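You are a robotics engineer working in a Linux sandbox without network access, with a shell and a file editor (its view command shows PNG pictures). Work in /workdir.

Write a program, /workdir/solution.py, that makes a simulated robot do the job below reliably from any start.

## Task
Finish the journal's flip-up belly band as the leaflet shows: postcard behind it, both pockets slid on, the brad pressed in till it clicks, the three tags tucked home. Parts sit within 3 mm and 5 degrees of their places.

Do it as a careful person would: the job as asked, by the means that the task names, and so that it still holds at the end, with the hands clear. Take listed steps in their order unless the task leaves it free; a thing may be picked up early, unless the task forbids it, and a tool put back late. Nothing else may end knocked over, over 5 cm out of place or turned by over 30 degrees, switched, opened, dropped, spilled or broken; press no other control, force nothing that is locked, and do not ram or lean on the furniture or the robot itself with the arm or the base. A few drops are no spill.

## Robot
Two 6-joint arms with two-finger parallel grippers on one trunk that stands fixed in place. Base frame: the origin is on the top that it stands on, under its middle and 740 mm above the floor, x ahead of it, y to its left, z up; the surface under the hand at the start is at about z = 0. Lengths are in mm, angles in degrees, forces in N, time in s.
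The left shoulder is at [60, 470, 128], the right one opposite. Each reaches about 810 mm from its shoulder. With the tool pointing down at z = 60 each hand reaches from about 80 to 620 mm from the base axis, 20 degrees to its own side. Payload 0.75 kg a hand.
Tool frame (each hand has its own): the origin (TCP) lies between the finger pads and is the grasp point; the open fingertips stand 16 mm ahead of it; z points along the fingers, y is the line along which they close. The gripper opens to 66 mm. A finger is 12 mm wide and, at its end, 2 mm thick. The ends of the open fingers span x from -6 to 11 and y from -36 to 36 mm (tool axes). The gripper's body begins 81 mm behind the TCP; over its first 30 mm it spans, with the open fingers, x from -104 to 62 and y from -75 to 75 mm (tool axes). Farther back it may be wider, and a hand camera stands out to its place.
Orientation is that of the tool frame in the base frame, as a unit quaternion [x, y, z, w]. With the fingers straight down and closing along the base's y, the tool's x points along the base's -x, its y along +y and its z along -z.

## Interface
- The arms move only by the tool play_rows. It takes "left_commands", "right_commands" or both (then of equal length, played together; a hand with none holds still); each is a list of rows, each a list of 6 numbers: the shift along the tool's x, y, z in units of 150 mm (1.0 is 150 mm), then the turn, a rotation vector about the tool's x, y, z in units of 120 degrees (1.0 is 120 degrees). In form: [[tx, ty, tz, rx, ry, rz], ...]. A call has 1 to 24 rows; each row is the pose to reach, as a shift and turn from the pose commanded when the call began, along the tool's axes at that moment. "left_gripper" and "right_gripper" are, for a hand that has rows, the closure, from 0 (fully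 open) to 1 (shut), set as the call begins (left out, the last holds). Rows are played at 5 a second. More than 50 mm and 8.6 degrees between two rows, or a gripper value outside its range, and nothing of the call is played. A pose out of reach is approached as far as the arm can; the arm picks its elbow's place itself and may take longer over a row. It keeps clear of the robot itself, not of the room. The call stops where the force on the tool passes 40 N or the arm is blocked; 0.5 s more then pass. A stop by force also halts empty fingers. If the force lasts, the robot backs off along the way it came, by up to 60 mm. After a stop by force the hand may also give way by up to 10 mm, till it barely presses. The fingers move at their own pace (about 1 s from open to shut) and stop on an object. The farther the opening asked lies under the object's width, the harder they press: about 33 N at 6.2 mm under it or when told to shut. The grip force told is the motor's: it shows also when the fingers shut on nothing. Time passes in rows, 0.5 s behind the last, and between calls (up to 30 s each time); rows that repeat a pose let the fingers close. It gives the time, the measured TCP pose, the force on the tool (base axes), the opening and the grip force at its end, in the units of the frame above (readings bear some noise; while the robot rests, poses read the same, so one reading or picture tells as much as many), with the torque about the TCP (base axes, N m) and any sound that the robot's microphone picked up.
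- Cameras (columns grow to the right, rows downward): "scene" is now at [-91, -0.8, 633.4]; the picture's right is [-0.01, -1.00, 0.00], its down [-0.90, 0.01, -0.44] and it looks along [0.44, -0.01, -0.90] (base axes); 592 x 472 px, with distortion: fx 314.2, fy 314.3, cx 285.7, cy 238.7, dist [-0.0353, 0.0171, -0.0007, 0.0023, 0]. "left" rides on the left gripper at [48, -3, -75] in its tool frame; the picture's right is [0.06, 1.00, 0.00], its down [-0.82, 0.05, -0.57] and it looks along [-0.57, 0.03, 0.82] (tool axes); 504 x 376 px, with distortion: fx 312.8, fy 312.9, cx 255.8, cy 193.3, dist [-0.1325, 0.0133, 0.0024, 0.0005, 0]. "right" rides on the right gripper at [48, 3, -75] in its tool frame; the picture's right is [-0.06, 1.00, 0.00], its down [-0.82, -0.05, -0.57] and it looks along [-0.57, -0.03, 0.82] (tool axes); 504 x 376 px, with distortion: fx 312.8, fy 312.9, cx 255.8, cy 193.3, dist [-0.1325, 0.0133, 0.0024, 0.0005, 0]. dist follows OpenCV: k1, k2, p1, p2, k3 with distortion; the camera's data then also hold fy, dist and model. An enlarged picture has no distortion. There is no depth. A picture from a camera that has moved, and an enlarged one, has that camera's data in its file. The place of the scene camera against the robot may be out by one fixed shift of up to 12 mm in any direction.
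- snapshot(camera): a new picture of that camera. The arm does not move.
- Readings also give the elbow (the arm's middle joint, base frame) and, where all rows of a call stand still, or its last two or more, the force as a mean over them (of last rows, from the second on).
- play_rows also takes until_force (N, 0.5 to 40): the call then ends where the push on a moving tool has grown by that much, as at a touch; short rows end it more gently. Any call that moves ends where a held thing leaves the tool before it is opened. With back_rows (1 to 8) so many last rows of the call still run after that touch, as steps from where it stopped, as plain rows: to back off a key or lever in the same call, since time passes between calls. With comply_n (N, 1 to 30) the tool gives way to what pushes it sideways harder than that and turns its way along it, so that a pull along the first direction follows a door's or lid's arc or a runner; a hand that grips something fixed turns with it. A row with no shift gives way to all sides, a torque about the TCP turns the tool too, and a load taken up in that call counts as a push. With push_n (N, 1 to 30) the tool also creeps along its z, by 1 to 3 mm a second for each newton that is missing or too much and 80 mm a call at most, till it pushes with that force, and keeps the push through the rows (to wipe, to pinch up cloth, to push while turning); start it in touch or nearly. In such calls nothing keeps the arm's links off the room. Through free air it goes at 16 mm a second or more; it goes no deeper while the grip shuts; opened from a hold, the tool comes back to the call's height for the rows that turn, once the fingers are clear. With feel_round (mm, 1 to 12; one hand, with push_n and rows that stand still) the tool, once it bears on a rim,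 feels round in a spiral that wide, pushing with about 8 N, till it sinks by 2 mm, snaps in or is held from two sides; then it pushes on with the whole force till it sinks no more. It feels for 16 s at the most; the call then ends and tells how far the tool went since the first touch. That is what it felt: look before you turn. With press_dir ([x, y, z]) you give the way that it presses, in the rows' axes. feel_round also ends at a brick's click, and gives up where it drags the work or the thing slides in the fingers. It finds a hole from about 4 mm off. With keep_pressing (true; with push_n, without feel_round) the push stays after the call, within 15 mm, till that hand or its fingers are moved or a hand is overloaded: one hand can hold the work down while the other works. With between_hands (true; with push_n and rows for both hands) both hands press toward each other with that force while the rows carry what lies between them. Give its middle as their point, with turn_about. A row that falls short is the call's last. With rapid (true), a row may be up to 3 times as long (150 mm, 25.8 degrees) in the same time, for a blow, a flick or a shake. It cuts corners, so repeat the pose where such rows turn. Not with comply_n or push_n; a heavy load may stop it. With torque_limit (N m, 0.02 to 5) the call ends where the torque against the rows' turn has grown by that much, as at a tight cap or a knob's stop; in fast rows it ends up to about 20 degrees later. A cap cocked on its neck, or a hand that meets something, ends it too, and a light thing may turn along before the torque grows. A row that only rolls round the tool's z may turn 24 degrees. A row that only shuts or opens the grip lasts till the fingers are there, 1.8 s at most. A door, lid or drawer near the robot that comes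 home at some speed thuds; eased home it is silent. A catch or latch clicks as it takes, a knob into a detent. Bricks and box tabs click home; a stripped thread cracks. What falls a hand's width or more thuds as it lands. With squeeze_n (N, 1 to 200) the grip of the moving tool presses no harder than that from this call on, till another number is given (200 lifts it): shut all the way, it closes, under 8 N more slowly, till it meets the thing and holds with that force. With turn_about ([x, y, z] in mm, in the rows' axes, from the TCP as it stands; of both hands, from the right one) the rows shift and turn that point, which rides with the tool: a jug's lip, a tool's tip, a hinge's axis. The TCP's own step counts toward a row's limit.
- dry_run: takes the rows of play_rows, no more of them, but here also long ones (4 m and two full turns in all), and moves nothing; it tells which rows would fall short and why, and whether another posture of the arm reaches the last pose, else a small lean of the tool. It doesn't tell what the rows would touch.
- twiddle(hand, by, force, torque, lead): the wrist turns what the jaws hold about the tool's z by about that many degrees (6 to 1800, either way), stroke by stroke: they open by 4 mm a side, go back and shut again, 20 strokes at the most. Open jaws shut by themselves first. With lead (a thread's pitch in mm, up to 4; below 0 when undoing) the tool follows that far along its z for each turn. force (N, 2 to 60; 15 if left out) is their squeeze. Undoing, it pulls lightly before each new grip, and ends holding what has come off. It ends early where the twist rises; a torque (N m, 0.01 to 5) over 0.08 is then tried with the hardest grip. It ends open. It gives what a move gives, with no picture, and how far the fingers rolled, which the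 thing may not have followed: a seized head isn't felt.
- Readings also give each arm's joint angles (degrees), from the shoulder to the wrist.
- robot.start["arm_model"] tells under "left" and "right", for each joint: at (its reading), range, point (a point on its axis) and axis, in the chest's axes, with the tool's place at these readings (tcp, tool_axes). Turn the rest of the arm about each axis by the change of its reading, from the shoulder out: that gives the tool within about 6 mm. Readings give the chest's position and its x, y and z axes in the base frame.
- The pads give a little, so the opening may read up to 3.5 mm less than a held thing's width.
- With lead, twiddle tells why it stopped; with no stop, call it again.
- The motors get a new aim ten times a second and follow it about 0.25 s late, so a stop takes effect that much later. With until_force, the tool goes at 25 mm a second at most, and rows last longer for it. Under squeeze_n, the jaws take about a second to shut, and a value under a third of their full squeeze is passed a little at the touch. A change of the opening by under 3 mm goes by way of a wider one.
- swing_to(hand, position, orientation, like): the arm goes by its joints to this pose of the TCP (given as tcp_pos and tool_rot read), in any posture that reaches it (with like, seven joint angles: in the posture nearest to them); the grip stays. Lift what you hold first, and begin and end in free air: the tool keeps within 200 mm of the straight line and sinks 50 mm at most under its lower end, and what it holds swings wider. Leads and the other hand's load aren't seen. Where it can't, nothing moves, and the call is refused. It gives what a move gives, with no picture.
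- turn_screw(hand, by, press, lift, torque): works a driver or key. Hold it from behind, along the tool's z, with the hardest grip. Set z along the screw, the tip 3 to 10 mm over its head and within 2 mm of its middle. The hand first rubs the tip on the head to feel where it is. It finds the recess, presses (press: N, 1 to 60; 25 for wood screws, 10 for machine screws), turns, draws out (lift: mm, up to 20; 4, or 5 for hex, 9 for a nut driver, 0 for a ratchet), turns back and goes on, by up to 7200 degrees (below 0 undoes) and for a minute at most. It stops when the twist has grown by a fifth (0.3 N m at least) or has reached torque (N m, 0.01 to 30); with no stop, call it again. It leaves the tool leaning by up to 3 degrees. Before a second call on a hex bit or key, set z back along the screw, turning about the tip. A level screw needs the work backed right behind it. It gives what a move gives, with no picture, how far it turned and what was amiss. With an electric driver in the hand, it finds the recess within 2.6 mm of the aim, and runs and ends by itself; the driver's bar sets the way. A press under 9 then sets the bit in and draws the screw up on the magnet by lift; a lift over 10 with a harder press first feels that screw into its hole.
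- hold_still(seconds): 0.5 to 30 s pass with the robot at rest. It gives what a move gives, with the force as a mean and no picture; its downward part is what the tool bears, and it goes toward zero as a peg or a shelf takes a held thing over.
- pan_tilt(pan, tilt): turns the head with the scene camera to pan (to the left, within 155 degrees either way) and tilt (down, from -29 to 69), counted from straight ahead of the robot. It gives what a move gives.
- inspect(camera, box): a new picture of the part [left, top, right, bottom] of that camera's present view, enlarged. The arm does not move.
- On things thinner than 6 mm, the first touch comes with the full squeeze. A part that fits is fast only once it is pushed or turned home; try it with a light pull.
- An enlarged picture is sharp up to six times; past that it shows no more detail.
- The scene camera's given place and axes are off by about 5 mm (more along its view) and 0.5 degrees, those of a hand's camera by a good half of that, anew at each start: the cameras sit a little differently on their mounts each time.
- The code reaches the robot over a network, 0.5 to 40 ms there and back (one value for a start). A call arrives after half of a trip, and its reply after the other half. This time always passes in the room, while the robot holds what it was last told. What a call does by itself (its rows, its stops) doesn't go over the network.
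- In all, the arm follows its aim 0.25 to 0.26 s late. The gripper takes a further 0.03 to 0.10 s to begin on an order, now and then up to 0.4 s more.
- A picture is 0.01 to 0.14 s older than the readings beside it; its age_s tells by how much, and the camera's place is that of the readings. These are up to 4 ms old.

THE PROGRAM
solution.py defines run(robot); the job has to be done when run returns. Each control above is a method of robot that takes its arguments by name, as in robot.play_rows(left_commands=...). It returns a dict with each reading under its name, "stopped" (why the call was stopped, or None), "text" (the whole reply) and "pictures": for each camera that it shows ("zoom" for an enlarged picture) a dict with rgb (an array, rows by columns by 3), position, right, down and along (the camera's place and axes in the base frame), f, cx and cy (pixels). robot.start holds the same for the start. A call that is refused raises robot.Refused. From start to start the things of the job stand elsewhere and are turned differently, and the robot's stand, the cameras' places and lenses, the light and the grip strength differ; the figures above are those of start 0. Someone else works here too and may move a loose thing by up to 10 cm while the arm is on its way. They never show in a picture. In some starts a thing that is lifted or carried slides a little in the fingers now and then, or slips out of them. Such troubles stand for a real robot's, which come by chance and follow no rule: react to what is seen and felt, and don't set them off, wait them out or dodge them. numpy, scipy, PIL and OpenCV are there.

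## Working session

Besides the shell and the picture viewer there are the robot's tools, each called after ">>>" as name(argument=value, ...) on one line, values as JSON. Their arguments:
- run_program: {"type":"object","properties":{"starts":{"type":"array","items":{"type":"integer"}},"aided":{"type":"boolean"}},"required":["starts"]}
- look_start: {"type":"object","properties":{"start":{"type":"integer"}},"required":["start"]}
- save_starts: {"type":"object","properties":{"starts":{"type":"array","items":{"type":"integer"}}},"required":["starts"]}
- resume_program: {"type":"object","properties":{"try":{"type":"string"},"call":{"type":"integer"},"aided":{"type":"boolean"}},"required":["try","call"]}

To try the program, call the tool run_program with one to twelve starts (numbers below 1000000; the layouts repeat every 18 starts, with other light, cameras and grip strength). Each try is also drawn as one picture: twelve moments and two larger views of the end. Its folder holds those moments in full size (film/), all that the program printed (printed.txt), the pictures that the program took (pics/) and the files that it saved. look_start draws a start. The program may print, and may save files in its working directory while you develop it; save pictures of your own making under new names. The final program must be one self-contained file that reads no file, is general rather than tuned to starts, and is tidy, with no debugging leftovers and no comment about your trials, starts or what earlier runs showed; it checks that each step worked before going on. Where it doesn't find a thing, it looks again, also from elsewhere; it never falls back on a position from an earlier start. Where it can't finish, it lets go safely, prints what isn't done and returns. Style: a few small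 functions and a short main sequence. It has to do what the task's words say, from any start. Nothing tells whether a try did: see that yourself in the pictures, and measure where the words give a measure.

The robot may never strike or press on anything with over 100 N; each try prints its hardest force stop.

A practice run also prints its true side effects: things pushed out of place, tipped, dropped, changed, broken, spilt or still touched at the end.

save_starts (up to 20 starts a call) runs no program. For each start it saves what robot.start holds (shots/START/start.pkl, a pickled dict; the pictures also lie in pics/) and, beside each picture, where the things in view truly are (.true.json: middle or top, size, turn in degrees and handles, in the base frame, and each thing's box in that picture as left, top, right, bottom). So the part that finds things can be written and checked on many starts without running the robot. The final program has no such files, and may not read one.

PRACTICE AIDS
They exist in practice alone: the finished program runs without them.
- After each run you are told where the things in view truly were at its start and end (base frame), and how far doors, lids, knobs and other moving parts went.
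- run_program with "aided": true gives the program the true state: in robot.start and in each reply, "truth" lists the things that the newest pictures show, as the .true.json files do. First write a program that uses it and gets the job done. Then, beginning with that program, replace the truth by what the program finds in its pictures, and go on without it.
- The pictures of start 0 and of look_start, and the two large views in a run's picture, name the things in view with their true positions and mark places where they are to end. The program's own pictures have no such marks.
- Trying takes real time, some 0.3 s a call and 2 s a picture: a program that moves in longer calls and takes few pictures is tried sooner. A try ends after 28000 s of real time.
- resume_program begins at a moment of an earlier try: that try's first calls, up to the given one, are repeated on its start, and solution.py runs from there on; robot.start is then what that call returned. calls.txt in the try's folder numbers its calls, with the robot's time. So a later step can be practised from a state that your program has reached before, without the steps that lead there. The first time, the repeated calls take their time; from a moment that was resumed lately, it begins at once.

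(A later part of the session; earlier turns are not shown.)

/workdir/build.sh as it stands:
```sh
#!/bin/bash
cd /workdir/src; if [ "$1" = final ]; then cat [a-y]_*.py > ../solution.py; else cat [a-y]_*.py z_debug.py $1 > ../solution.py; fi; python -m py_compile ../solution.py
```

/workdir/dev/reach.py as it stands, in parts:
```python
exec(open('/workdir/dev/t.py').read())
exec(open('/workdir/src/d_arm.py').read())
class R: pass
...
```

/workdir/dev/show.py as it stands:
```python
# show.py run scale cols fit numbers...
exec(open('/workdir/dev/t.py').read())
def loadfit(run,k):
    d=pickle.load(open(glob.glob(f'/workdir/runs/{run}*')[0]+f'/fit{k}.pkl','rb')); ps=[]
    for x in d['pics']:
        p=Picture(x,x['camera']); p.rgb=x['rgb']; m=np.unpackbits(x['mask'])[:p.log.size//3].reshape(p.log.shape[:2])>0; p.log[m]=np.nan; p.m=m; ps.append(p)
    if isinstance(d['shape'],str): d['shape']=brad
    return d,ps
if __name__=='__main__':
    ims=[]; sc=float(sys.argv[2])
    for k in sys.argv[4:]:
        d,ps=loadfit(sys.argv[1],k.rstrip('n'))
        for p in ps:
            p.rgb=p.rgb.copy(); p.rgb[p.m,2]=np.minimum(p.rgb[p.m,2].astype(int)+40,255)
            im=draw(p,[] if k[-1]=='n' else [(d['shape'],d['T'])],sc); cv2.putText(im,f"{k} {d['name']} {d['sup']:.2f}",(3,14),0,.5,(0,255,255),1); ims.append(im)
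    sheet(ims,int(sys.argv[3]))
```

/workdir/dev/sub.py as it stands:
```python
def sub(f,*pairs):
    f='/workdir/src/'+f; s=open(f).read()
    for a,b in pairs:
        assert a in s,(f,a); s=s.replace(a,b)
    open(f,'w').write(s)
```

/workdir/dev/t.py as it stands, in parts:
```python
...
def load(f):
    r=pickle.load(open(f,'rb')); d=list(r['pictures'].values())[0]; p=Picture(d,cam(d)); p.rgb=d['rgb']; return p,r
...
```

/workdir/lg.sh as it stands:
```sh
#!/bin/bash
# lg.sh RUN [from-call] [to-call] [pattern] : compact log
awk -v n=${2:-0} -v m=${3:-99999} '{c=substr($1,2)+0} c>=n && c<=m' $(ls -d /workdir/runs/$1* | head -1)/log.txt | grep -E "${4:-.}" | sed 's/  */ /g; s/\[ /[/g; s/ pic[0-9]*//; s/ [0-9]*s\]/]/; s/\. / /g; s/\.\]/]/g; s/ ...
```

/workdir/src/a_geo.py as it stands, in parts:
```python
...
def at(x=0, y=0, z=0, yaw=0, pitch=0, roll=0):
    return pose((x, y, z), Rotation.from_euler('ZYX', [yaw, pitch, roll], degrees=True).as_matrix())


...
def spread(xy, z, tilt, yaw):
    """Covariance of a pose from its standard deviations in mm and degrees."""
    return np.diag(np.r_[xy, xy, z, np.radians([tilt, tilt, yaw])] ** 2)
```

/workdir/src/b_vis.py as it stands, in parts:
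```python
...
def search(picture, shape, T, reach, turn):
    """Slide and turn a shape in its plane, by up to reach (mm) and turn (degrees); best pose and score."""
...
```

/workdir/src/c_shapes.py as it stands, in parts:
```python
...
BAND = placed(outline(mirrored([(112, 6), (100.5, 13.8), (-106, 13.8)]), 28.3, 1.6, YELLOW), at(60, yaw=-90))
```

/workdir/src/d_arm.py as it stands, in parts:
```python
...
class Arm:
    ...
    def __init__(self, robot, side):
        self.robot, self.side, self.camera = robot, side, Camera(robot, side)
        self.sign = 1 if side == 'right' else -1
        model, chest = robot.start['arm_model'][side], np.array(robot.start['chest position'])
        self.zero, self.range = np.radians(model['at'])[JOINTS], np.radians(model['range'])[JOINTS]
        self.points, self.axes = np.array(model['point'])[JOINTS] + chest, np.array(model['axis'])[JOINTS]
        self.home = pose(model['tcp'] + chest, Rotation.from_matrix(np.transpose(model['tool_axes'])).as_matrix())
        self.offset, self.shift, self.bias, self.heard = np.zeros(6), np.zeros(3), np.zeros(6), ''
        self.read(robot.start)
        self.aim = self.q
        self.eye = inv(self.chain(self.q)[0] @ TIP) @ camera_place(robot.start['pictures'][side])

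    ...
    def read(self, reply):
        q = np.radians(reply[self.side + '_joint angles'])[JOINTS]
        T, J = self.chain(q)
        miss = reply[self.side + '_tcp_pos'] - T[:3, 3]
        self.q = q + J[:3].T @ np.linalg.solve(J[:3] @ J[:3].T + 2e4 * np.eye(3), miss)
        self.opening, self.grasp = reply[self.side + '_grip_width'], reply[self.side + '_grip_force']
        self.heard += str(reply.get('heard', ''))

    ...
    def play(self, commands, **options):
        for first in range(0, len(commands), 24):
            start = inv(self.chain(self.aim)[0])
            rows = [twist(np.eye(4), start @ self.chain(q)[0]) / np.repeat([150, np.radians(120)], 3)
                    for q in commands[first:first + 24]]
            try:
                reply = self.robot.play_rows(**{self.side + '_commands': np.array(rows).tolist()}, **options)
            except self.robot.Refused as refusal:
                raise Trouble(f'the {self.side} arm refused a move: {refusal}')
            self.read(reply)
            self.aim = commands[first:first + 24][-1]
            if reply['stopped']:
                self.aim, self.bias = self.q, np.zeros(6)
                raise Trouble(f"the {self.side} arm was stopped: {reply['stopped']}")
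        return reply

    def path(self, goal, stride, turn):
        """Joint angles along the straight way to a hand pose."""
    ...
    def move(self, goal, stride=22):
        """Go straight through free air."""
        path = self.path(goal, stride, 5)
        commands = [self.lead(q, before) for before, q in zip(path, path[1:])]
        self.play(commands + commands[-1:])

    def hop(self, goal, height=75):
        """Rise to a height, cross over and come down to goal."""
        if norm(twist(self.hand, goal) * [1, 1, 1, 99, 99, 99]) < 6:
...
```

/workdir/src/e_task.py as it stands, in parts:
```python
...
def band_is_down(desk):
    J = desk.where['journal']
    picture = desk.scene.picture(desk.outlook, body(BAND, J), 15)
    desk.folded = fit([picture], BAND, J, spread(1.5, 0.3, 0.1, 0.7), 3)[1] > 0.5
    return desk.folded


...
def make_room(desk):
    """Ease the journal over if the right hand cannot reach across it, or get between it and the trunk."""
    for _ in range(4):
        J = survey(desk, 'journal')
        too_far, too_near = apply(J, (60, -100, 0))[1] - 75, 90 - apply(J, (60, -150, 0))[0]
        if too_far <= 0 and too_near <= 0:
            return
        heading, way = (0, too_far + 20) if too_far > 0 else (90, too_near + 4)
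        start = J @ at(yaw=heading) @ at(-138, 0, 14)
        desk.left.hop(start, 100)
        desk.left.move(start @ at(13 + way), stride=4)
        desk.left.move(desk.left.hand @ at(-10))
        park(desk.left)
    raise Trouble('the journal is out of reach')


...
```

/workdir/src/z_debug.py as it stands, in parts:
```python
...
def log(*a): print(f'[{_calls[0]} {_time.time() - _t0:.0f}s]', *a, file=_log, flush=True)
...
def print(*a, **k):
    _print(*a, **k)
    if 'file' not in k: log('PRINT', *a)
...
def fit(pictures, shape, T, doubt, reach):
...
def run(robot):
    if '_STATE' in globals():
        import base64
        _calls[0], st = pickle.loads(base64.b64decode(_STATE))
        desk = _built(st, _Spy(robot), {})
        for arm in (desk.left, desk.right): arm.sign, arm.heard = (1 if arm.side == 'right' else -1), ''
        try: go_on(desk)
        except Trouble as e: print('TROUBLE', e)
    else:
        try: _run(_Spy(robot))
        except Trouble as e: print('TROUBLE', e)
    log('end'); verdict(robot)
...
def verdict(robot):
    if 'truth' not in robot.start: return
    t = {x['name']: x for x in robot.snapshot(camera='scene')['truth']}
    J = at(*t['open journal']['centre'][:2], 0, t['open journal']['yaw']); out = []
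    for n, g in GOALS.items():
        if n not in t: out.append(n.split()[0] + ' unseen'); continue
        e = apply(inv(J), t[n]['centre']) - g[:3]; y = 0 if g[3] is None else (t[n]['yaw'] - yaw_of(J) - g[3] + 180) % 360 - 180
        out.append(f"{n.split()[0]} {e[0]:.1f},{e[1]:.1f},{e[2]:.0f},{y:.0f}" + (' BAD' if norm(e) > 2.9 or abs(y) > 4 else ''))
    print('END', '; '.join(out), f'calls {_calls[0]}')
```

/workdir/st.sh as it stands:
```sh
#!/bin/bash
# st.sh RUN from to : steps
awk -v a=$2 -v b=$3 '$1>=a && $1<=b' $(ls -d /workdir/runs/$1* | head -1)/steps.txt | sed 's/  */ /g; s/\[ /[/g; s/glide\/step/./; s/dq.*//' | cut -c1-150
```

```bash
cd /workdir; ./st.sh 035_start3 49 113 | awk 'NR<=17 || NR>=30' | cut -c1-120;  python dev/show.py 035_start3 0.8 4 24 28 31 32
```

```text
49 r take/grip at [219.4 -102.8 36.1 89.9 -15.9 -0.2] w 27.7 g 0 F [0.9 0.1 2.1]
50 r . at [219. -102.9 35. 90. -16. -0.2] w 27.7 g 0 F [0.4 1.3 2.2] err [0. 0.4 2.2] 
51 r . at [218.9 -104.2 30.2 90.2 -16. -0.2] w 27.7 g 0 F [-0.1 0.8 1.9] err [0.3 -0.3 0.8] 
52 r . at [219.1 -104.1 25.9 90. -15.9 -0.2] w 27.7 g 0 F [0.4 1. 2.2] err [0.3 -0. -0.4] 
53 r . at [219. -104.2 22.1 89.8 -15.9 -0.1] w 27.7 g 0 F [0.9 0.7 1.7] err [0.4 -0.3 -0.2] 
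54 r . at [218.4 -104.6 18.4 89.9 -16. -0.1] w 27.7 g 0 F [0.3 0. 1.1] err [-0.2 -0.8 -1. ] 
55 r . at [219. -105.2 18.5 90.1 -15.8 -0.3] w 27.7 g 0 F [-1.3 -0.7 -1.5] err [0.4 -1.3 -0.9] 
56 r . at [219. -105. 18.8 90.1 -15.9 -0.4] w 27.7 g 0 F [-0.6 -1.3 -0.7] err [0.5 -1.1 -0.5] 
57 r take/grip at [218.8 -103.3 19.4 90.2 -16.3 -0.3] w 14.1 g 14 F [-0.4 -1.4 0.8]
58 r take/grip at [218.9 -103.2 19.7 90.2 -16.3 -0.3] w 14.1 g 14 F [0.6 0.6 -0.3]
59 r . at [219. -103.8 23.5 90.5 -16.3 -0.4] w 14.1 g 14 F [1.6 1.5 -2. ] err [0.1 -0.5 -0.2] 
60 r . at [219.3 -104. 26.3 90.4 -16.3 -0.6] w 14.1 g 13 F [0.8 1.1 -2.5] err [0.4 -0.8 -1.4] 
61 r . at [219. -104. 30.2 90.2 -16.4 -0.5] w 14.1 g 14 F [0.3 0.2 -2.8] err [0.1 -0.7 -1.4] 
62 r lift/move at [217.8 -105.3 40.3 90.3 -16.4 -0.4] w 14.1 g 14 F [0.3 -1.1 -3.2]
64 r hop/move at [217.1 -106.7 55.5 90.1 -16.4 -0.4] w 14.1 g 14 F [0.4 -0.4 -2.6]
67 r release/grip at [264.6 21.7 45.9 94.1 -14.8 0.7] w 14.0 g 0 F [2.4 2.9 -0.5]
68 r release/move at [265.8 21. 87.4 94.3 -16.6 -0.5] w 14.0 g 0 F [-0.7 0.2 -3. ]
88 r . at [239.3 -43.9 51.7 91.2 -19.7 -2.1] w 28.2 g 0 F [-0.7 -1. 0.3] err [1.5 2.6 14.7] 
89 r . at [239.1 -45.1 49.9 90.6 -19.3 -1.8] w 28.2 g 0 F [-0.8 -2.4 1.6] err [1.3 1.4 12.8] 
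90 r . at [238.6 -44.9 49. 91.1 -19.3 -1.8] w 28.2 g 0 F [0.2 -0.9 1.5] err [0.8 1.6 11.9] 
91 r . at [238.9 -44.4 49. 91.1 -19.4 -1.8] w 28.2 g 0 F [-0.7 -0.4 0.8] err [1.1 2.1 12. ] 
92 r . at [238.9 -44.5 48.8 90.8 -19.4 -1.7] w 28.2 g 0 F [-0.3 -1.8 1.3] err [1.1 2.1 11.7] 
93 r . at [239. -45. 48.2 91. -19.3 -1.8] w 28.2 g 0 F [1. 1.9 0.6] err [0.4 -0. 4.1] 
94 r . at [238.7 -44.5 47.1 90.8 -19.6 -1.8] w 28.2 g 0 F [0.5 0.4 1.3] err [0.4 1. 7.7] 
95 r . at [239.5 -44.2 44.3 90.9 -19.4 -1.9] w 28.2 g 0 F [-0.2 -0.9 0.7] err [1.4 1.8 9.6] 
96 r . at [239.1 -44.7 39.8 90.9 -19. -1.7] w 28.2 g 0 F [-0.4 -0.4 1.7] err [1.3 1.8 9.7] 
97 r . at [238.9 -44.8 39.5 90.9 -19. -1.7] w 28.2 g 0 F [0.5 0.3 2. ] err [1.1 1.7 9.4] 
98 r . at [238.9 -45. 39.2 90.8 -18.9 -1.7] w 28.2 g 0 F [0.3 0.4 1.6] err [1.1 1.5 9.1] 
99 r . at [238.8 -45.1 38.1 90.8 -18.8 -1.6] w 28.2 g 0 F [0.1 -1.6 0.9] err [1. 1.4 8. ] 
100 r . at [238.7 -45.2 37.9 90.8 -18.8 -1.6] w 28.2 g 0 F [-1. -1. 0.7] err [0.9 1.4 7.8] 
101 r . at [238.6 -45.2 37.8 90.9 -18.8 -1.6] w 28.2 g 0 F [0.5 -1.2 0.4] err [0.8 1.3 7.7] 
102 r . at [238.5 -45.2 37.6 90.9 -18.7 -1.6] w 28.2 g 0 F [0.4 -0.1 0.8] err [0.7 1.3 7.5] 
103 r . at [238.4 -45.3 37.5 91.1 -18.7 -1.6] w 28.2 g 0 F [0.7 1.8 0.8] err [0.1 0.3 3.4] 
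104 r . at [237.8 -45.2 36.6 90.7 -18.9 -1.4] w 28.2 g 0 F [0.6 1. 0.8] err [-0.2 0.9 6. ] 
105 r . at [238.1 -45.6 35.4 90.8 -18.8 -1.5] w 28.2 g 0 F [0.3 -3. 1.2] err [0.3 0.9 8.3] 
106 r . at [238.4 -45.3 35.5 90.8 -18.8 -1.5] w 28.2 g 0 F [-1.2 -2.2 0.6] err [0.6 1.3 8.4] 
107 r . at [238.5 -45.1 35.6 90.8 -18.9 -1.6] w 28.2 g 0 F [0.5 -1.1 1.3] err [0.7 1.4 8.5] 
108 r take/grip at [238.8 -44.4 35.5 90.9 -19. -1.7] w 0.1 g 3 F [0.6 0.3 2. ]
109 r . at [239.1 -43.9 47.7 90.9 -19.9 -2.1] w 0.1 g 2 F [-0.6 -0.6 -2.6] err [0.3 0.5 8.2] 
110 r . at [238.6 -44.8 47.5 90.8 -19.6 -1.9] w 0.1 g 2 F [-2. -2.1 -1.5] err [-0.2 -0.4 4. ] 
111 r . at [238.3 -45.2 49. 90.7 -19.2 -1.6] w 0.1 g 2 F [-1. -2.5 -1.4] err [-0.5 -0.8 1.5] 
112 r lift/move at [237.9 -44.9 69.4 91. -20.2 -2. ] w 0.1 g 3 F [-0.4 -0.9 -3.2]
```

View /workdir/pics/a.png

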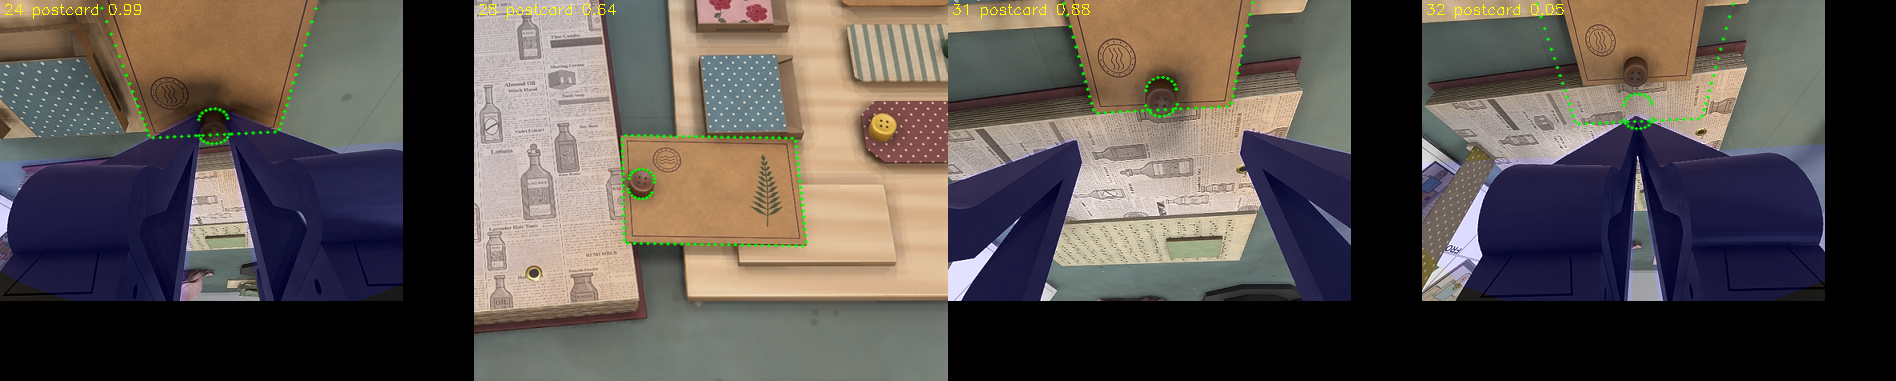

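```bash
cd /workdir; python - <<'E'
exec(open('dev/sub.py').read())
sub('d_arm.py',("""        self.aim = self.q
        self.eye""","""        self.aim, self.unsure = self.q, False
        self.eye"""),
("""                self.aim, self.bias = self.q, np.zeros(6)
""","""                self.aim, self.unsure = self.q, True
"""),
("""        self.play(commands + commands[-1:])
""","""        self.play(commands + commands[-1:])
        if self.unsure:  # a stop resets the robot's command; where the arm has got to tells what it is now
            self.aim, self.unsure = self.aim + self.q - path[-1], False
"""))
sub('e_task.py',("desk.folded = fit([picture], BAND, J, spread(1.5, 0.3, 0.1, 0.7), 3)[1] > 0.5","desk.folded = bool(fit([picture], BAND, J, spread(1.5, 0.3, 0.1, 0.7), 3)[1] > 0.5)"),
("(90, too_near + 4)","(90, too_near + 10)"))
sub('z_debug.py',("for arm in (desk.left, desk.right): arm.sign, arm.heard = (1 if arm.side == 'right' else -1), ''","for arm in (desk.left, desk.right): arm.heard = ''; arm.__dict__.setdefault('unsure', False)"),
("""    J = at(*t['open journal']""","""    if 'open journal' not in t: return
    J = at(*t['open journal']"""),
("""        out.append(f"{n.split()[0]} {e[0]:.1f},{e[1]:.1f},{e[2]:.0f},{y:.0f}" + (' BAD' if norm(e) > 2.9 or abs(y) > 4 else ''))""",
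"""        out.append(f"{n.split()[0]} -" if norm(e) > 30 else f"{n.split()[0]} {e[0]:.1f},{e[1]:.1f},{e[2]:.0f},{y:.0f}" + (' BAD' if norm(e) > 2.9 or abs(y) > 4 else ''))"""))
E
./build.sh
```

```text
(no output)
```

>>> run_program(starts=[2,3,8], aided=true)

```text
start 2: the program ran to its end; ended at 639 s after 656 calls; force stops 0; side effects: none; picture: runs/036_start2/film.png
truly, at the start (base frame, mm): open journal middle [214.0, 77.0, 14.0], turned -106.0 degrees; fern postcard middle [168.0, -175.0, 20.0], turned -90.0 degrees; rose pocket middle [330.0, -145.0, 20.0], turned -90.0 degrees; blue pocket middle [250.0, -145.0, 20.0], turned -90.0 degrees; kraft button tag middle [344.0, -250.0, 20.0], turned -90.0 degrees; striped button tag middle [286.0, -250.0, 20.0], turned -90.0 degrees; dotted button tag middle [228.0, -250.0, 20.0], turned -90.0 degrees; brass brad middle [157.0, -275.0, 20.0], turned -90.0 degrees; belly band middle [309.0, -14.0, 132.0], turned to 97.0 degrees (shut 0.0, open 150.0); ephemera board middle [250.0, -205.0, 10.0], turned -90.0 degrees; belly band leaflet middle [522.0, 237.0, 133.0], turned -88.0 degrees
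truly, at the end (base frame, mm): open journal middle [258.0, 64.0, 14.0], turned -106.0 degrees; fern postcard middle [246.0, 6.0, 27.0], turned -106.0 degrees; rose pocket middle [290.0, -8.0, 29.0], turned -106.0 degrees; blue pocket middle [203.0, 17.0, 29.0], turned -106.0 degrees; kraft button tag middle [286.0, -22.0, 35.0], turned -106.0 degrees; striped button tag middle [200.0, 5.0, 35.0], turned -106.0 degrees; dotted button tag middle [223.0, 164.0, 27.0], turned -106.0 degrees; brass brad middle [151.0, 31.0, 29.0], turned -89.0 degrees; pink toddler t-shirt middle [288.0, 556.0, 23.0]; ephemera board middle [250.0, -206.0, 10.0], turned -90.0 degrees; belly band leaflet middle [522.0, 237.0, 133.0], turned -88.0 degrees
truly, parts that move: belly band turns from 0 (shut) to 150 (open) degrees: 97 at the start, -0 to 100.4 on the way, -0 at the end
the dotted tag is not in the fingers as it should be: looking again
the dotted tag is not to be seen: looking again
the dotted tag is not to be seen: looking again
the dotted tag is not to be seen
Not done: dotted tag
END fern -0.9,-0.5,0,0; rose 0.4,0.6,0,0; blue 0.3,0.1,0,0; brass 1.2,0.2,0,0; kraft 1.0,0.6,0,0; striped -1.3,0.5,0,0; dotted -1.2,-1.2,0,-180 BAD calls 655

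start 3: the program ran to its end; ended at 578 s after 604 calls; force stops 0; side effects: none; picture: runs/036_start3/film.png
truly, at the start (base frame, mm): open journal middle [274.0, 80.0, 14.0], turned -85.0 degrees; fern postcard middle [219.0, -150.0, 20.0], turned -90.0 degrees; rose pocket middle [381.0, -120.0, 20.0], turned -90.0 degrees; blue pocket middle [301.0, -120.0, 20.0], turned -90.0 degrees; kraft button tag middle [395.0, -225.0, 20.0], turned -90.0 degrees; striped button tag middle [337.0, -225.0, 20.0], turned -90.0 degrees; dotted button tag middle [279.0, -225.0, 20.0], turned -90.0 degrees; brass brad middle [232.0, -266.0, 19.0], turned -118.0 degrees; belly band middle [395.0, 30.0, 132.0], turned to 97.0 degrees (shut 0.0, open 150.0); belly band leaflet middle [554.0, 190.0, 133.0], turned -90.0 degrees; ephemera board middle [301.0, -180.0, 10.0], turned -90.0 degrees
truly, at the end (base frame, mm): open journal middle [278.0, 74.0, 14.0], turned -84.0 degrees; fern postcard middle [288.0, 17.0, 27.0], turned -84.0 degrees; rose pocket middle [333.0, 20.0, 29.0], turned -84.0 degrees; blue pocket middle [244.0, 11.0, 29.0], turned -84.0 degrees; kraft button tag middle [334.0, 6.0, 35.0], turned -84.0 degrees; striped button tag middle [246.0, -2.0, 35.0], turned -84.0 degrees; dotted button tag middle [206.0, 178.0, 27.0], turned -82.0 degrees; brass brad middle [191.0, 5.0, 29.0], turned -114.0 degrees; pink toddler t-shirt middle [338.0, 556.0, 23.0]; ephemera board middle [301.0, -180.0, 10.0], turned -90.0 degrees; folded toddler t-shirt middle [69.0, 760.0, 36.0], turned -89.0 degrees; belly band leaflet middle [554.0, 190.0, 133.0], turned -90.0 degrees
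truly, parts that move: belly band turns from 0 (shut) to 150 (open) degrees: 97 at the start, -0 to 97.1 on the way, -0 at the end
the green pocket is not where it was: looking again
the left arm was stopped: stopped in row 2 (left hand): the held thing left the tool; the commanded pose is now the measured one: looking again
the dotted tag is not to be seen: looking again
the dotted tag is not to be seen
Not done: dotted tag
END fern -2.3,-1.0,0,0; rose -0.5,-0.9,0,0; blue -0.9,-0.4,0,0; brass -0.5,0.3,0,0; kraft -0.5,-1.4,0,0; striped -1.8,0.2,0,0; dotted -25.7,-0.7,0,-178 BAD calls 603

start 8: the program ran to its end; ended at 675 s after 691 calls; force stops 0; side effects: none; picture: runs/036_start8/film.png
truly, at the start (base frame, mm): open journal middle [247.0, 94.0, 14.0], turned -61.0 degrees; fern postcard middle [181.0, -182.0, 20.0], turned -88.0 degrees; rose pocket middle [341.0, -146.0, 20.0], turned -88.0 degrees; blue pocket middle [261.0, -149.0, 20.0], turned -88.0 degrees; kraft button tag middle [359.0, -251.0, 20.0], turned -88.0 degrees; striped button tag middle [301.0, -253.0, 20.0], turned -88.0 degrees; dotted button tag middle [243.0, -255.0, 20.0], turned -88.0 degrees; brass brad middle [173.0, -282.0, 20.0], turned -88.0 degrees; belly band middle [378.0, 98.0, 132.0], turned to 97.0 degrees (shut 0.0, open 150.0); ephemera board middle [264.0, -209.0, 10.0], turned -88.0 degrees; belly band leaflet middle [525.0, 260.0, 133.0], turned -90.0 degrees
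truly, at the end (base frame, mm): open journal middle [219.0, 140.0, 14.0], turned -65.0 degrees; fern postcard middle [248.0, 89.0, 27.0], turned -66.0 degrees; rose pocket middle [288.0, 106.0, 29.0], turned -65.0 degrees; blue pocket middle [206.0, 68.0, 29.0], turned -66.0 degrees; kraft button tag middle [293.0, 93.0, 35.0], turned -64.0 degrees; striped button tag middle [211.0, 56.0, 35.0], turned -66.0 degrees; dotted button tag middle [129.0, 193.0, 27.0], turned -64.0 degrees; brass brad middle [159.0, 46.0, 29.0], turned -91.0 degrees; pink toddler t-shirt middle [288.0, 555.0, 23.0]; ephemera board middle [264.0, -209.0, 10.0], turned -88.0 degrees; belly band middle [243.0, 85.0, 28.0], turned to -0.0 degrees (shut 0.0, open 150.0); belly band leaflet middle [525.0, 260.0, 133.0], turned -90.0 degrees
truly, parts that move: belly band turns from 0 (shut) to 150 (open) degrees: 97 at the start, -0 to 97.1 on the way, -0 at the end
the brad is not where it was: looking again
the green pocket is not where it was: looking again
the dotted tag is not to be seen: looking again
the dotted tag is not to be seen: looking again
the dotted tag is not to be seen
Not done: dotted tag
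END fern -1.5,-0.3,0,-1; rose -0.0,-1.8,0,0; blue -0.2,-2.2,0,-1; brass -0.2,-0.1,0,0; kraft -0.1,-2.8,0,1; striped -1.3,-2.8,0,-1 BAD; dotted -0.8,0.8,0,-179 BAD calls 690
```

```bash
cd /workdir; sed -i "s/yaw_of(J) - g\[3\] + 180) % 360 - 180/yaw_of(J) - g[3] + 90) % 180 - 90/" src/z_debug.py; for s in 2 3 8; do echo == $s; n=$(grep 'CHECKPOINT striped' runs/036_start$s/log.txt | sed 's/\[\([0-9]*\).*/\1/'); ./lg.sh 036_start$s $n 999 'rel|LOOK|PRINT|sup 0.[0-5]|true open' | cut -c1-105 | head -22; done
```

```text
== 2
[571] rel dotted tag [49.3 0.6 16.9 0.4 -1.3 0.3] start_tag
[576] rel dotted tag [49.9 0.5 4.6 -0 -1.3 -0.4] start_tag
[587] rel dotted tag [36.2 -3.8 -2.9 1.8 -3.5 -1.4] start_tag
[589] rel dotted tag [35.5 -3.2 -2 0.3 -1.4 -1.1] slide_home
[592] rel dotted tag [16.4 -0.3 -0.5 0 0.3 -1.4] slide_home
[599] rel dotted tag [-0.2 0.9 1.4 -0.2 -0.6 -0.2] slide_home
[613] fit164 observe dotted tag sup 0.53 at [222 156.2 23.1 74.7 -1.7 0.5] d [0.4 0.2 -0.4 1.3 -0.2 0.9]
[614] fit165 observe dotted tag sup 0.55 at [221.6 156.2 23.7 74.4 -1.4 1.8] d [0 -1.9 0.1 1.4 1.1 0.6]
[632] true open journal [258.0, 63.0, 21.0] -106.0 3 [0.0, 41.0]
[632] fit166 check dotted tag sup 0.41 at [218.7 161 36.4 73.4 -3.6 0.5] d [0.1 0.4 -0.5 0.6 -1.5 -1.3]
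[632] fit167 check dotted tag sup 0.34 at [216 161.6 36.7 67.2 -2.3 -0.3] d [-2.7 1.1 -0.2 -1 -1.8 -7.5]
[632] PRINT the dotted tag is not in the fingers as it should be: looking again
[633] fit168 check dotted tag sup 0.43 at [218.7 161.1 36.4 73.5 -4 0.8] d [0.1 0.5 -0.5 1 -1.3 -1.2]
[633] fit169 check dotted tag sup 0.38 at [215.9 161.6 36.5 67.7 -4.1 -0.1] d [-2.7 1 -0.5 0.7 -2.2 -7.1]
[638] true open journal [258.0, 64.0, 14.0] -106.0 0 [0.0, 28.0]
[641] fit171 survey dotted tag sup 0.30 at [242.9 -40.1 15.1 164.2 0.1 0 ] d [0.2 2.1 0.1 -0.1 -0.1 0.2]
[643] fit172 survey dotted tag sup 0.17 at [465.5 330 15 173.2 0.2 0.1] d [-0.2 0.6 -0 -0.1 -0.1 -2.8]
[643] PRINT the dotted tag is not to be seen: looking again
[647] fit174 survey dotted tag sup 0.30 at [242.8 -40 15.1 164.2 0 0.1] d [0.1 2.1 0.1 -0.1 0 0.2]
[649] fit175 survey dotted tag sup 0.20 at [464.4 119.3 15 -176.5 0.3 -0.1] d [-1.3 0.4 -0 0.1 -0.3 -0.5]
[649] PRINT the dotted tag is not to be seen: looking again
[653] fit177 survey dotted tag sup 0.31 at [242.8 -40.1 15 164.2 0 0 ] d [0.2 2.1 0 -0 -0 0.2]
== 3
[536] rel dotted tag [53.2 4 14.5 0.4 -1.4 0.1] start_tag
[541] rel dotted tag [50.2 1.2 3.9 -3.1 -3.4 -2.3] start_tag
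[551] true open journal [276.0, 82.0, 14.0] -85.0 0 [0.0, 28.0]
[552] rel dotted tag [39.2 -2.2 -1.1 -0.2 -1.1 0.4] start_tag
[554] rel dotted tag [38.7 -1.4 -0.3 -0.5 -0.5 0.5] slide_home
[556] true open journal [278.0, 74.0, 14.0] -84.0 0 [0.0, 28.0]
[557] fit153 observe green pocket sup 0.34 at [210.8 151.8 17 94.3 1.3 0.3] d [0.1 0.5 -0 -0.1 -0.1 -0.7]
[558] fit154 observe green pocket sup 0.09 at [212.1 204 17.3 90.5 1 0.1] d [1.4 1.5 0.3 0.2 -0.3 -0.5]
[558] PRINT the green pocket is not where it was: looking again
[570] fit158 observe dotted tag sup 0.32 at [207.9 193.6 22.9 93.6 0.3 0.3] d [0.1 -1.3 3.3 0.6 -0.3 -1.8
[586] PRINT the left arm was stopped: stopped in row 2 (left hand): the held thing left the tool; the com
[587] fit161 check dotted tag sup 0.11 at [209.2 178.7 43 94.9 -1.2 0 ] d [-0.7 -1.7 -0.2 0.8 -0.2 0.6]
[587] fit162 check dotted tag sup 0.48 at [203.7 179.9 37.6 97.6 7.8 9.3] d [-6.1 -0.5 -5.7 -9 8.1 2.8]
[595] fit164 survey dotted tag sup 0.29 at [197.4 -30.4 14.8 -173.3 -0.1 -0.2] d [-1.1 1.3 -0.2 0.1 0.1 -
[597] fit165 survey dotted tag sup 0.53 at [208.6 183.7 15.4 99.1 0.1 -0.5] d [-0.4 -2.5 0.4 -0.1 -0.6 -0
[597] PRINT the dotted tag is not to be seen: looking again
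[601] fit167 survey dotted tag sup 0.28 at [197.4 -30.3 14.8 -173.5 -0.2 -0.1] d [-1 1.4 -0.2 0.1 0.2 -5.
[603] fit168 survey dotted tag sup 0.54 at [208.6 183.6 15.4 98.9 0.1 -0.5] d [-0.3 -2.6 0.4 0 -0.5 -1.1]
[603] PRINT the dotted tag is not to be seen
[603] PRINT Not done: dotted tag
[603] PRINT END fern -2.3,-1.0,0,0; rose -0.5,-0.9,0,0; blue -0.9,-0.4,0,0; brass -0.5,0.3,0,0; kraft -0.
== 8
[599] rel dotted tag [49.3 0.3 15.8 0.8 -1.6 -0.3] start_tag
[603] rel dotted tag [50.1 -0.9 5.6 -0.9 -1.4 -0.4] start_tag
[616] rel dotted tag [36.5 -3 -3 3.1 -3.3 -2.1] start_tag
[618] rel dotted tag [35.6 -1.6 -1.1 1.5 -1 -0.9] slide_home
[621] rel dotted tag [17.9 0.2 1.6 -0.6 -0.4 -0.5] slide_home
[631] rel dotted tag [-0.4 -0.1 1.7 0.1 0.3 -0.4] slide_home
[660] true open journal [246.0, 102.0, 21.0] -62.0 3 [0.0, 42.0]
[660] fit164 check dotted tag sup 0.51 at [156.1 151.2 36.4 118 -3.8 0.3] d [-0.6 0.4 -1.1 0.4 0.1 -0.7]
[664] true open journal [219.0, 140.0, 19.0] -65.0 2 [0.0, 37.0]
[664] fit165 check dotted tag sup 0.43 at [131.2 195.9 33.3 116.7 -2.1 0.1] d [-1.2 -0.3 -1.7 1 1 -2 ]
[664] fit166 check dotted tag sup 0.47 at [131.1 195.6 34.2 116.3 -0.2 -0.1] d [-1.3 -0.6 -0.8 -0.7 -0.1 
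[665] fit167 observe green pocket sup 0.10 at [164.5 136.1 14.9 118.6 1.3 -0.2] d [0.1 -0.6 -0 0 0 0 ]
[666] fit168 observe green pocket sup 0.31 at [163.9 190.6 15.8 117.4 1.4 0.5] d [-0.5 2.7 0.9 -0.4 0.6 -
[666] PRINT the green pocket is not where it was: looking again
[667] fit169 check dotted tag sup 0.44 at [131 195.8 33.3 115.7 -0.7 -0.1] d [-0 0.3 -0.9 0.5 0.2 -0.6]
[667] fit170 check dotted tag sup 0.38 at [127.7 193.7 36.1 108.2 2.3 -4.9] d [-3.4 -1.9 1.9 -0.5 -5.4 -8
[673] true open journal [219.0, 140.0, 14.0] -65.0 0 [0.0, 28.0]
[676] fit172 survey dotted tag sup 0.13 at [169.2 -110.5 15 178.3 0.1 0 ] d [0.2 1.2 0 -0 -0.1 2.3]
[678] fit173 survey dotted tag sup 0.33 at [131.9 195.9 15.2 106.9 -0.1 0 ] d [2.9 -2.9 0.2 0.1 0.1 2.9]
[678] PRINT the dotted tag is not to be seen: looking again
[682] fit175 survey dotted tag sup 0.15 at [169.2 -110.6 15.1 178 0.1 0 ] d [0.2 1 0.1 -0.1 -0.1 2 ]
[684] fit176 survey dotted tag sup 0.33 at [131.9 195.9 15.1 106.7 -0.1 0 ] d [2.9 -2.9 0.1 0 0.1 2.7]
```

```bash
cd /workdir; ./lg.sh 036_start2 596 616 'fit|true' | cut -c1-110;  python dev/show.py 036_start2 1 3 160 161 164; cp pics/a.png pics/b1.png;  python dev/show.py 036_start3 1 3 150 151 153; cp pics/a.png pics/b2.png; python -c "
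import cv2,numpy as np
cv2.imwrite('/workdir/pics/a.png',np.vstack([cv2.imread(f'/workdir/pics/b{i}.png') for i in (1,2)]))"
```

```text
[598] true dotted [224.0, 158.0, 28.0] -106.0 1 [23.0, 34.0]
[598] fit160 check dotted tag sup 0.85 at [220.7 157 23.5 73.4 0.1 0.3] d [-0.7 -0.2 0.6 0.1 -0.4 -0.2]
[599] fit161 observe green pocket sup 0.84 at [217.6 143.4 16.5 73.6 0.7 0.6] d [-0.2 -0.1 -0.4 -0.2 0.1 0.1]
[610] true dotted [226.0, 158.0, 27.0] -106.0 0 [22.0, 33.0]
[610] fit162 observe journal sup 0.85 at [255 56.2 1 -105.9 -1.2 0.1] d [-0.9 -0.7 0.7 -0.4 0.2 0.1]
[611] fit163 observe dotted tag sup 0.82 at [221.6 156 23.6 73.8 -0.4 0.3] d [0.2 1.2 1.3 1.7 0.2 -0.3]
[613] fit164 observe dotted tag sup 0.53 at [222 156.2 23.1 74.7 -1.7 0.5] d [0.4 0.2 -0.4 1.3 -0.2 0.9]
[614] fit165 observe dotted tag sup 0.55 at [221.6 156.2 23.7 74.4 -1.4 1.8] d [0 -1.9 0.1 1.4 1.1 0.6]
```

View /workdir/pics/a.png

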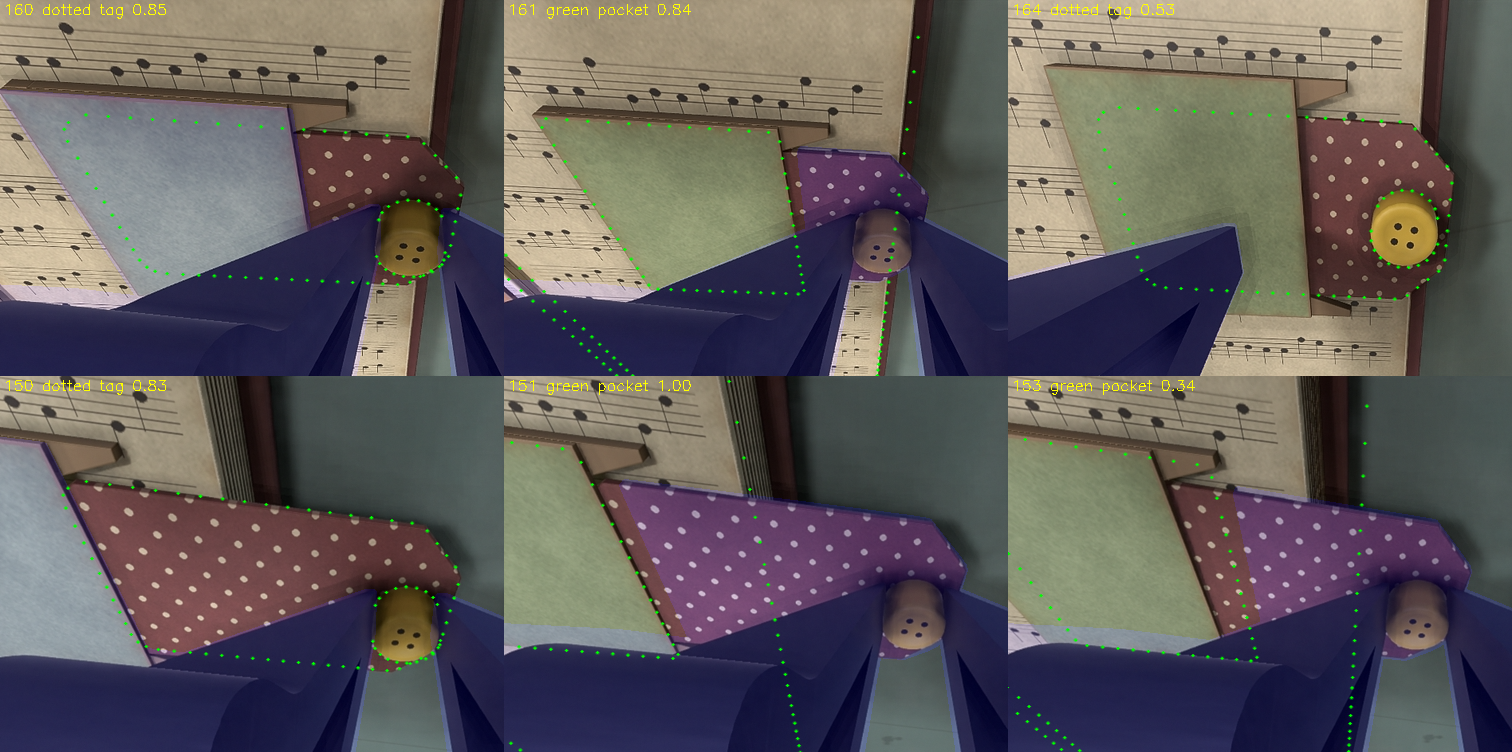

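```bash
cd /workdir; cat > dev/acc.py <<'E'
# acc.py RUN... : LOOK lines against the truth at that time
import sys,re,glob,numpy as np
G={'postcard':('fern postcard',60,5),'rose':('rose pocket',60,50),'blue':('blue pocket',60,-40),'kraft':('kraft button tag',74,50),'striped':('striped button tag',74,-40),'dotted':('dotted button tag',-85.3,-60)}
for run in sys.argv[1:]:
  for d in sorted(glob.glob(f'/workdir/runs/{run}*')):
    t={};out=[]
    for l in open(d+'/log.txt'):
        m=re.search(r'true (.*?) \[(.*?)\] (\S+)',l)
        if m: t[m[1]]=(eval(m[2]),float(m[3]))
        m=re.search(r'TRUTH0 (.*)',l)
        if m: t.update(eval(m[1]))
        m=re.search(r'LOOK (\w+).*?\[(.*)\]',l)
        if m and 'open journal' in t and G[m[1]][0] in t:
            n,u,v=G[m[1]]; (J,y),(p,_)=t['open journal'],t[n]; c,s=np.cos(np.radians(y)),np.sin(np.radians(y)); dx,dy=p[0]-J[0],p[1]-J[1]
            e=np.array(m[2].split(),float); out.append(f"{m[1][:4]} {e[0]:.1f},{e[1]:.1f},z{e[2]:.1f}/{c*dx+s*dy-u:.1f},{-s*dx+c*dy-v:.1f}")
    print(d.split('/')[-1],'; '.join(out))
E
python - <<'E'
import json
for s in (2,3,8):
    t=json.load(open(f'/workdir/shots/{s}/pics/000_scene.true.json'))['things']
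    f=f'/workdir/runs/036_start{s}/log.txt'; x=open(f).read()
    open(f,'w').write('[0] TRUTH0 '+repr({a['name']:(a['centre'],a.get('yaw',0)) for a in t})+'\n'+x)
E
python dev/acc.py 036; ./lg.sh 036_start8 0 999 'brad|find' | head -30 | cut -c1-120
```

```text
036_start2 post -1.0,-1.5,z-0.5/0.3,-1.2; post -0.9,-0.8,z-0.5/0.0,-0.3; rose -0.5,0.7,z0.5/-0.8,1.3; blue -1.1,0.6,z-0.0/-0.6,-0.2; kraf -0.2,0.3,z-0.8/-0.3,1.3; stri -1.0,-0.0,z-1.2/-1.3,0.5
036_start3 post -1.6,-0.6,z-0.5/-0.4,-1.2; rose -0.7,0.1,z0.5/-0.4,-0.0; blue -0.6,0.5,z-0.1/-0.3,-0.4; kraf -0.7,-0.2,z0.2/0.5,-1.3; stri -1.1,-0.0,z-0.8/-2.2,-0.4
036_start8 post -1.6,-0.3,z-0.6/-1.6,-0.8; rose -0.3,-0.0,z0.0/-0.1,0.3; blue -0.9,0.1,z-0.5/-0.4,-1.0; kraf -0.9,-0.2,z-0.2/0.5,-2.1; stri -1.0,-1.0,z-0.1/-0.6,-3.0
[0] TRUTH0 {'open journal': ([247.0, 94.0, 14.0], -61.0), 'fern postcard': ([181.0, -182.0, 20.0], -88.0), 'rose pocket'
[290] fit82 observe brad sup 0.15 at [257.4 100.7 21.1 73.7 0.7 -2.4] d [-1.3 2.1 -1.4 0 -0.1 0.2]
[291] fit83 observe brad sup 0.21 at [285.8 71.7 21.4 73.5 0.8 -1.8] d [2.4 0.7 -2.6 0.1 0.5 0 ]
[291] PRINT the brad is not where it was: looking again
[308] fit86 find_brad sup 0.84 at [-0 0 0.1 -4.5 0.7 -0.2] d [-0 0 0.1 -0.2 0.7 -4.5]
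[312] fit87 observe brad sup 0.88 at [175.3 -277.8 20.1 72.7 0.5 -0 ] d [2.5 -2.7 -1.8 -0.3 -0.6 -0.8]
[314] fit88 observe brad sup 0.97 at [175.1 -277 20.4 72.2 0.8 -0 ] d [-0.2 0.7 0.4 -0.3 0.1 -0.6]
[329] true brass brad [175.0, -280.0, 47.0] -88.0 1 [36.0, 57.0]
[329] fit89 check brad sup 0.94 at [176.8 -274.4 47.1 72 0.5 -0.3] d [0.1 0 0.1 -0.8 0.2 0.2]
[333] true brass brad [192.0, 1.0, 59.0] -87.0 1 [49.0, 70.0]
[333] fit90 check brad sup 0.97 at [196 6.5 61.3 73.7 0.6 0.1] d [0 0.2 -0.2 -0.6 0.3 0.1]
[334] rel brad [-0.9 -0.2 28.9 135.3 0.5 1 ] press_brad
[340] true brass brad [192.0, 0.0, 46.0] -87.0 2 [35.0, 57.0]
[340] fit92 check brad sup 0.89 at [195.8 4.8 48.2 73.3 0.1 1 ] d [-0.4 -0.9 0.6 0.4 1.7 0 ]
[341] rel brad [0.5 -1.7 15.9 135 0.1 1.8] press_brad
[362] CHECKPOINT brad
[363] true brass brad [193.0, 2.0, 29.0] -87.0 0 [18.0, 39.0]
[660] true brass brad [192.0, 4.0, 32.0] -88.0 3 [21.0, 43.0]
[664] true brass brad [159.0, 46.0, 31.0] -91.0 2 [20.0, 42.0]
[673] true brass brad [159.0, 46.0, 29.0] -91.0 0 [18.0, 39.0]
```

```bash
cd /workdir; for s in 2 3 8; do n=$(grep 'CHECKPOINT brad' runs/036_start$s/log.txt | sed 's/\[\([0-9]*\).*/\1/'); ./lg.sh 036_start$s $n 999 'observe (rose|blue) pocket' | awk '{printf "%s%s %s %s %s %s | ", $1,substr($4,1,1),$7,$9,$10,$11} END {print ""}'; done; python dev/show.py 036_start8 0.7 4 81 82 86
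```

```text
[371]r 0.74 [286.8 -13 24.8 | [398]r 0.84 [286.6 -13.5 24.8 | [402]r 0.89 [286.8 -13.7 24.6 | [412]r 0.84 [286.8 -13.5 24.6 | [414]r 0.83 [286.9 -13.8 24.6 | [417]r 0.71 [286.6 -12.5 24.9 | [423]r 0.74 [286.2 -13.1 25.5 | [436]r 0.66 [285.7 -14.1 24.9 | [445]b 0.77 [199.1 11.6 24.5 | [469]b 0.47 [199.3 12.8 24.3 | [470]b 0.23 [182.3 -22.3 26.4 | [475]b 0.96 [199.5 11.5 24.4 | [485]b 0.87 [199.3 11.6 24.3 | [487]b 0.90 [199.3 11.6 24.3 | [490]b 0.76 [199.4 11.7 24.4 | [496]b 0.80 [199.7 12.1 23.6 | [505]b 0.69 [199.5 11.8 24.3 | 
[331]r 0.73 [330.4 30 23.8 | [360]r 0.66 [329.5 30.3 23.8 | [366]r 0.89 [329.7 30.3 23.7 | [373]r 0.78 [329.7 30.3 23.6 | [375]r 0.75 [329.8 30.3 23.6 | [378]r 0.59 [329 30.4 24.3 | [384]r 0.71 [329.5 30 24.1 | [397]r 0.62 [329.2 29.1 24.2 | [406]b 0.77 [240.4 22.9 24.3 | [433]b 0.68 [239.7 22.8 24.2 | [438]b 0.92 [239.5 22.6 24.3 | [447]b 0.89 [239.7 23.2 24.2 | [449]b 0.89 [239.7 23.2 24.2 | [452]b 0.76 [239.8 23.7 24.2 | [462]b 0.81 [240.2 24.1 23.5 | [470]b 0.67 [240.8 23.3 24.3 | 
[370]r 0.69 [324.1 73.9 24.3 | [400]r 0.62 [323.6 73.8 24.2 | [405]r 0.79 [323.9 73.8 23.8 | [414]r 0.62 [324.3 74.1 23.6 | [416]r 0.61 [324.3 74.2 23.5 | [419]r 0.67 [322.8 73.8 24.3 | [429]r 0.62 [322.9 73.4 23.9 | [442]r 0.58 [323 72.4 24.6 | [452]b 0.72 [244 31 24.3 | [478]b 0.70 [243.5 31 24.1 | [483]b 0.86 [243.8 30.6 24.3 | [494]b 0.83 [243.5 30.9 24.3 | [496]b 0.82 [243.5 30.8 24.4 | [499]b 0.76 [242 31 25.2 | [507]b 0.74 [242 30.4 25.6 | [519]b 0.65 [243.3 29.8 24.2 | 
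```

View /workdir/pics/a.png

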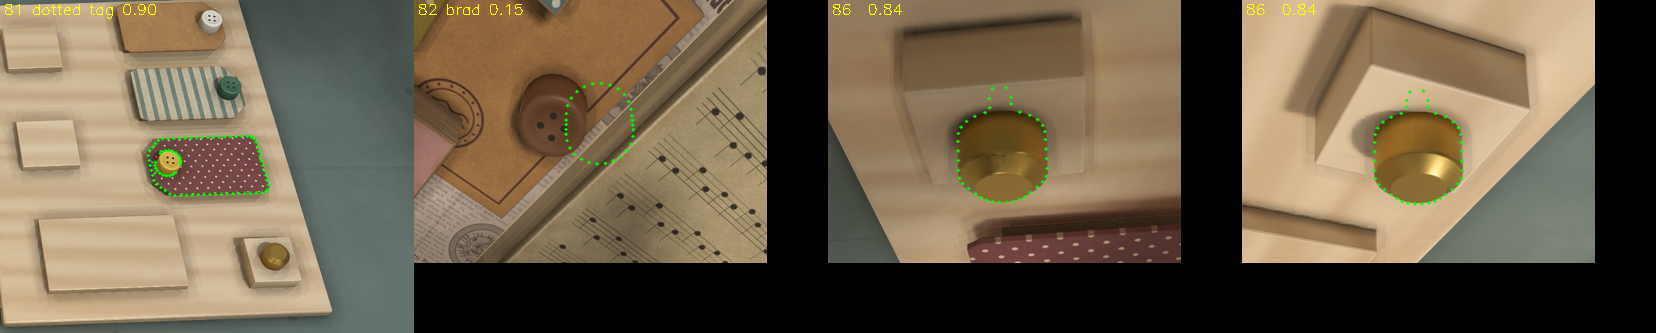

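```bash
cd /workdir; for s in 2 3 8; do ./lg.sh 036_start$s 0 999 '(rel|LOOK) (postcard|rose|blue)' | grep -B1 LOOK | grep -v '^--' | cut -c1-70; done; n=$(./lg.sh 036_start8 0 300 'survey dotted' | tail -1); echo $n; grep -n -E '^27[0-9] ' runs/036_start8/calls.txt | head -12;  ls runs/036_start8/pics | sed -n '78,90p' | tr '\n' ' '
```

```text
[90] rel postcard [1.8 1.2 5.5 0.2 -0.6 -0.2] slide_home
[103] LOOK postcard [-1 -1.5 -0.5 -0.4 -0.3 0.1]
[121] rel postcard [-0.4 -0.3 0.9 -0.2 -0.7 -0.6] slide_home
[129] LOOK postcard [-0.9 -0.8 -0.5 -0.4 -0.5 0.2]
[219] rel rose pocket [0.6 -0.7 2.3 -0.3 0.4 -1.9] slide_home
[231] LOOK rose pocket [-0.5 0.7 0.5 0.1 0.6 -0.1]
[285] rel blue pocket [0.4 -1.5 3 0.1 -0.1 -1.9] slide_home
[297] LOOK blue pocket [-1.1 0.6 -0 0.2 -0.2 -0.1]
[75] rel postcard [0.8 -0.7 4.1 0.5 -0 -1.8] slide_home
[87] LOOK postcard [-1.6 -0.6 -0.5 -0.2 -0.3 0.2]
[179] rel rose pocket [0.3 -0.6 1.3 -0 0.5 -0.3] slide_home
[187] LOOK rose pocket [-0.7 0.1 0.5 0.1 0.5 0 ]
[253] rel blue pocket [0.4 0.4 1.7 -0.1 0 -0 ] slide_home
[261] LOOK blue pocket [-0.6 0.5 -0.1 -0.1 -0.5 0.2]
[78] rel postcard [1.7 0.6 5.9 0.5 -0.3 -0.4] slide_home
[91] LOOK postcard [-1.6 -0.3 -0.6 -1 -0.4 -0 ]
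[185] rel rose pocket [-0.5 0.9 2.8 0 0.4 -2.5] slide_home
[194] LOOK rose pocket [-0.3 -0 0 0.1 0.5 0.3]
[256] rel blue pocket [0.9 0.7 0.9 0 -0.1 0 ] slide_home
[269] LOOK blue pocket [-0.9 0.1 -0.5 0.2 -0.2 0.5]
[297] fit85 survey dotted tag sup 0.89 at [247.3 -251.3 15 91.9 0.1 0 ] d [0.4 -0.8 0 -0.1 0 -0.1]
270:270 273.0 s play_rows
271:271 273.0 s inspect
272:272 273.1 s inspect
273:273 273.2 s inspect
274:274 273.6 s inspect
275:275 273.7 s inspect
276:276 280.4 s play_rows
277:277 281.1 s play_rows
278:278 282.0 s play_rows
279:279 282.1 s inspect
115_zoom.png 134_zoom.json 134_zoom.png 135_zoom.json 135_zoom.png 136_zoom.json 136_zoom.png 137_zoom.json 137_zoom.png 138_zoom.json 138_zoom.png 139_zoom.json 139_zoom.png 
```

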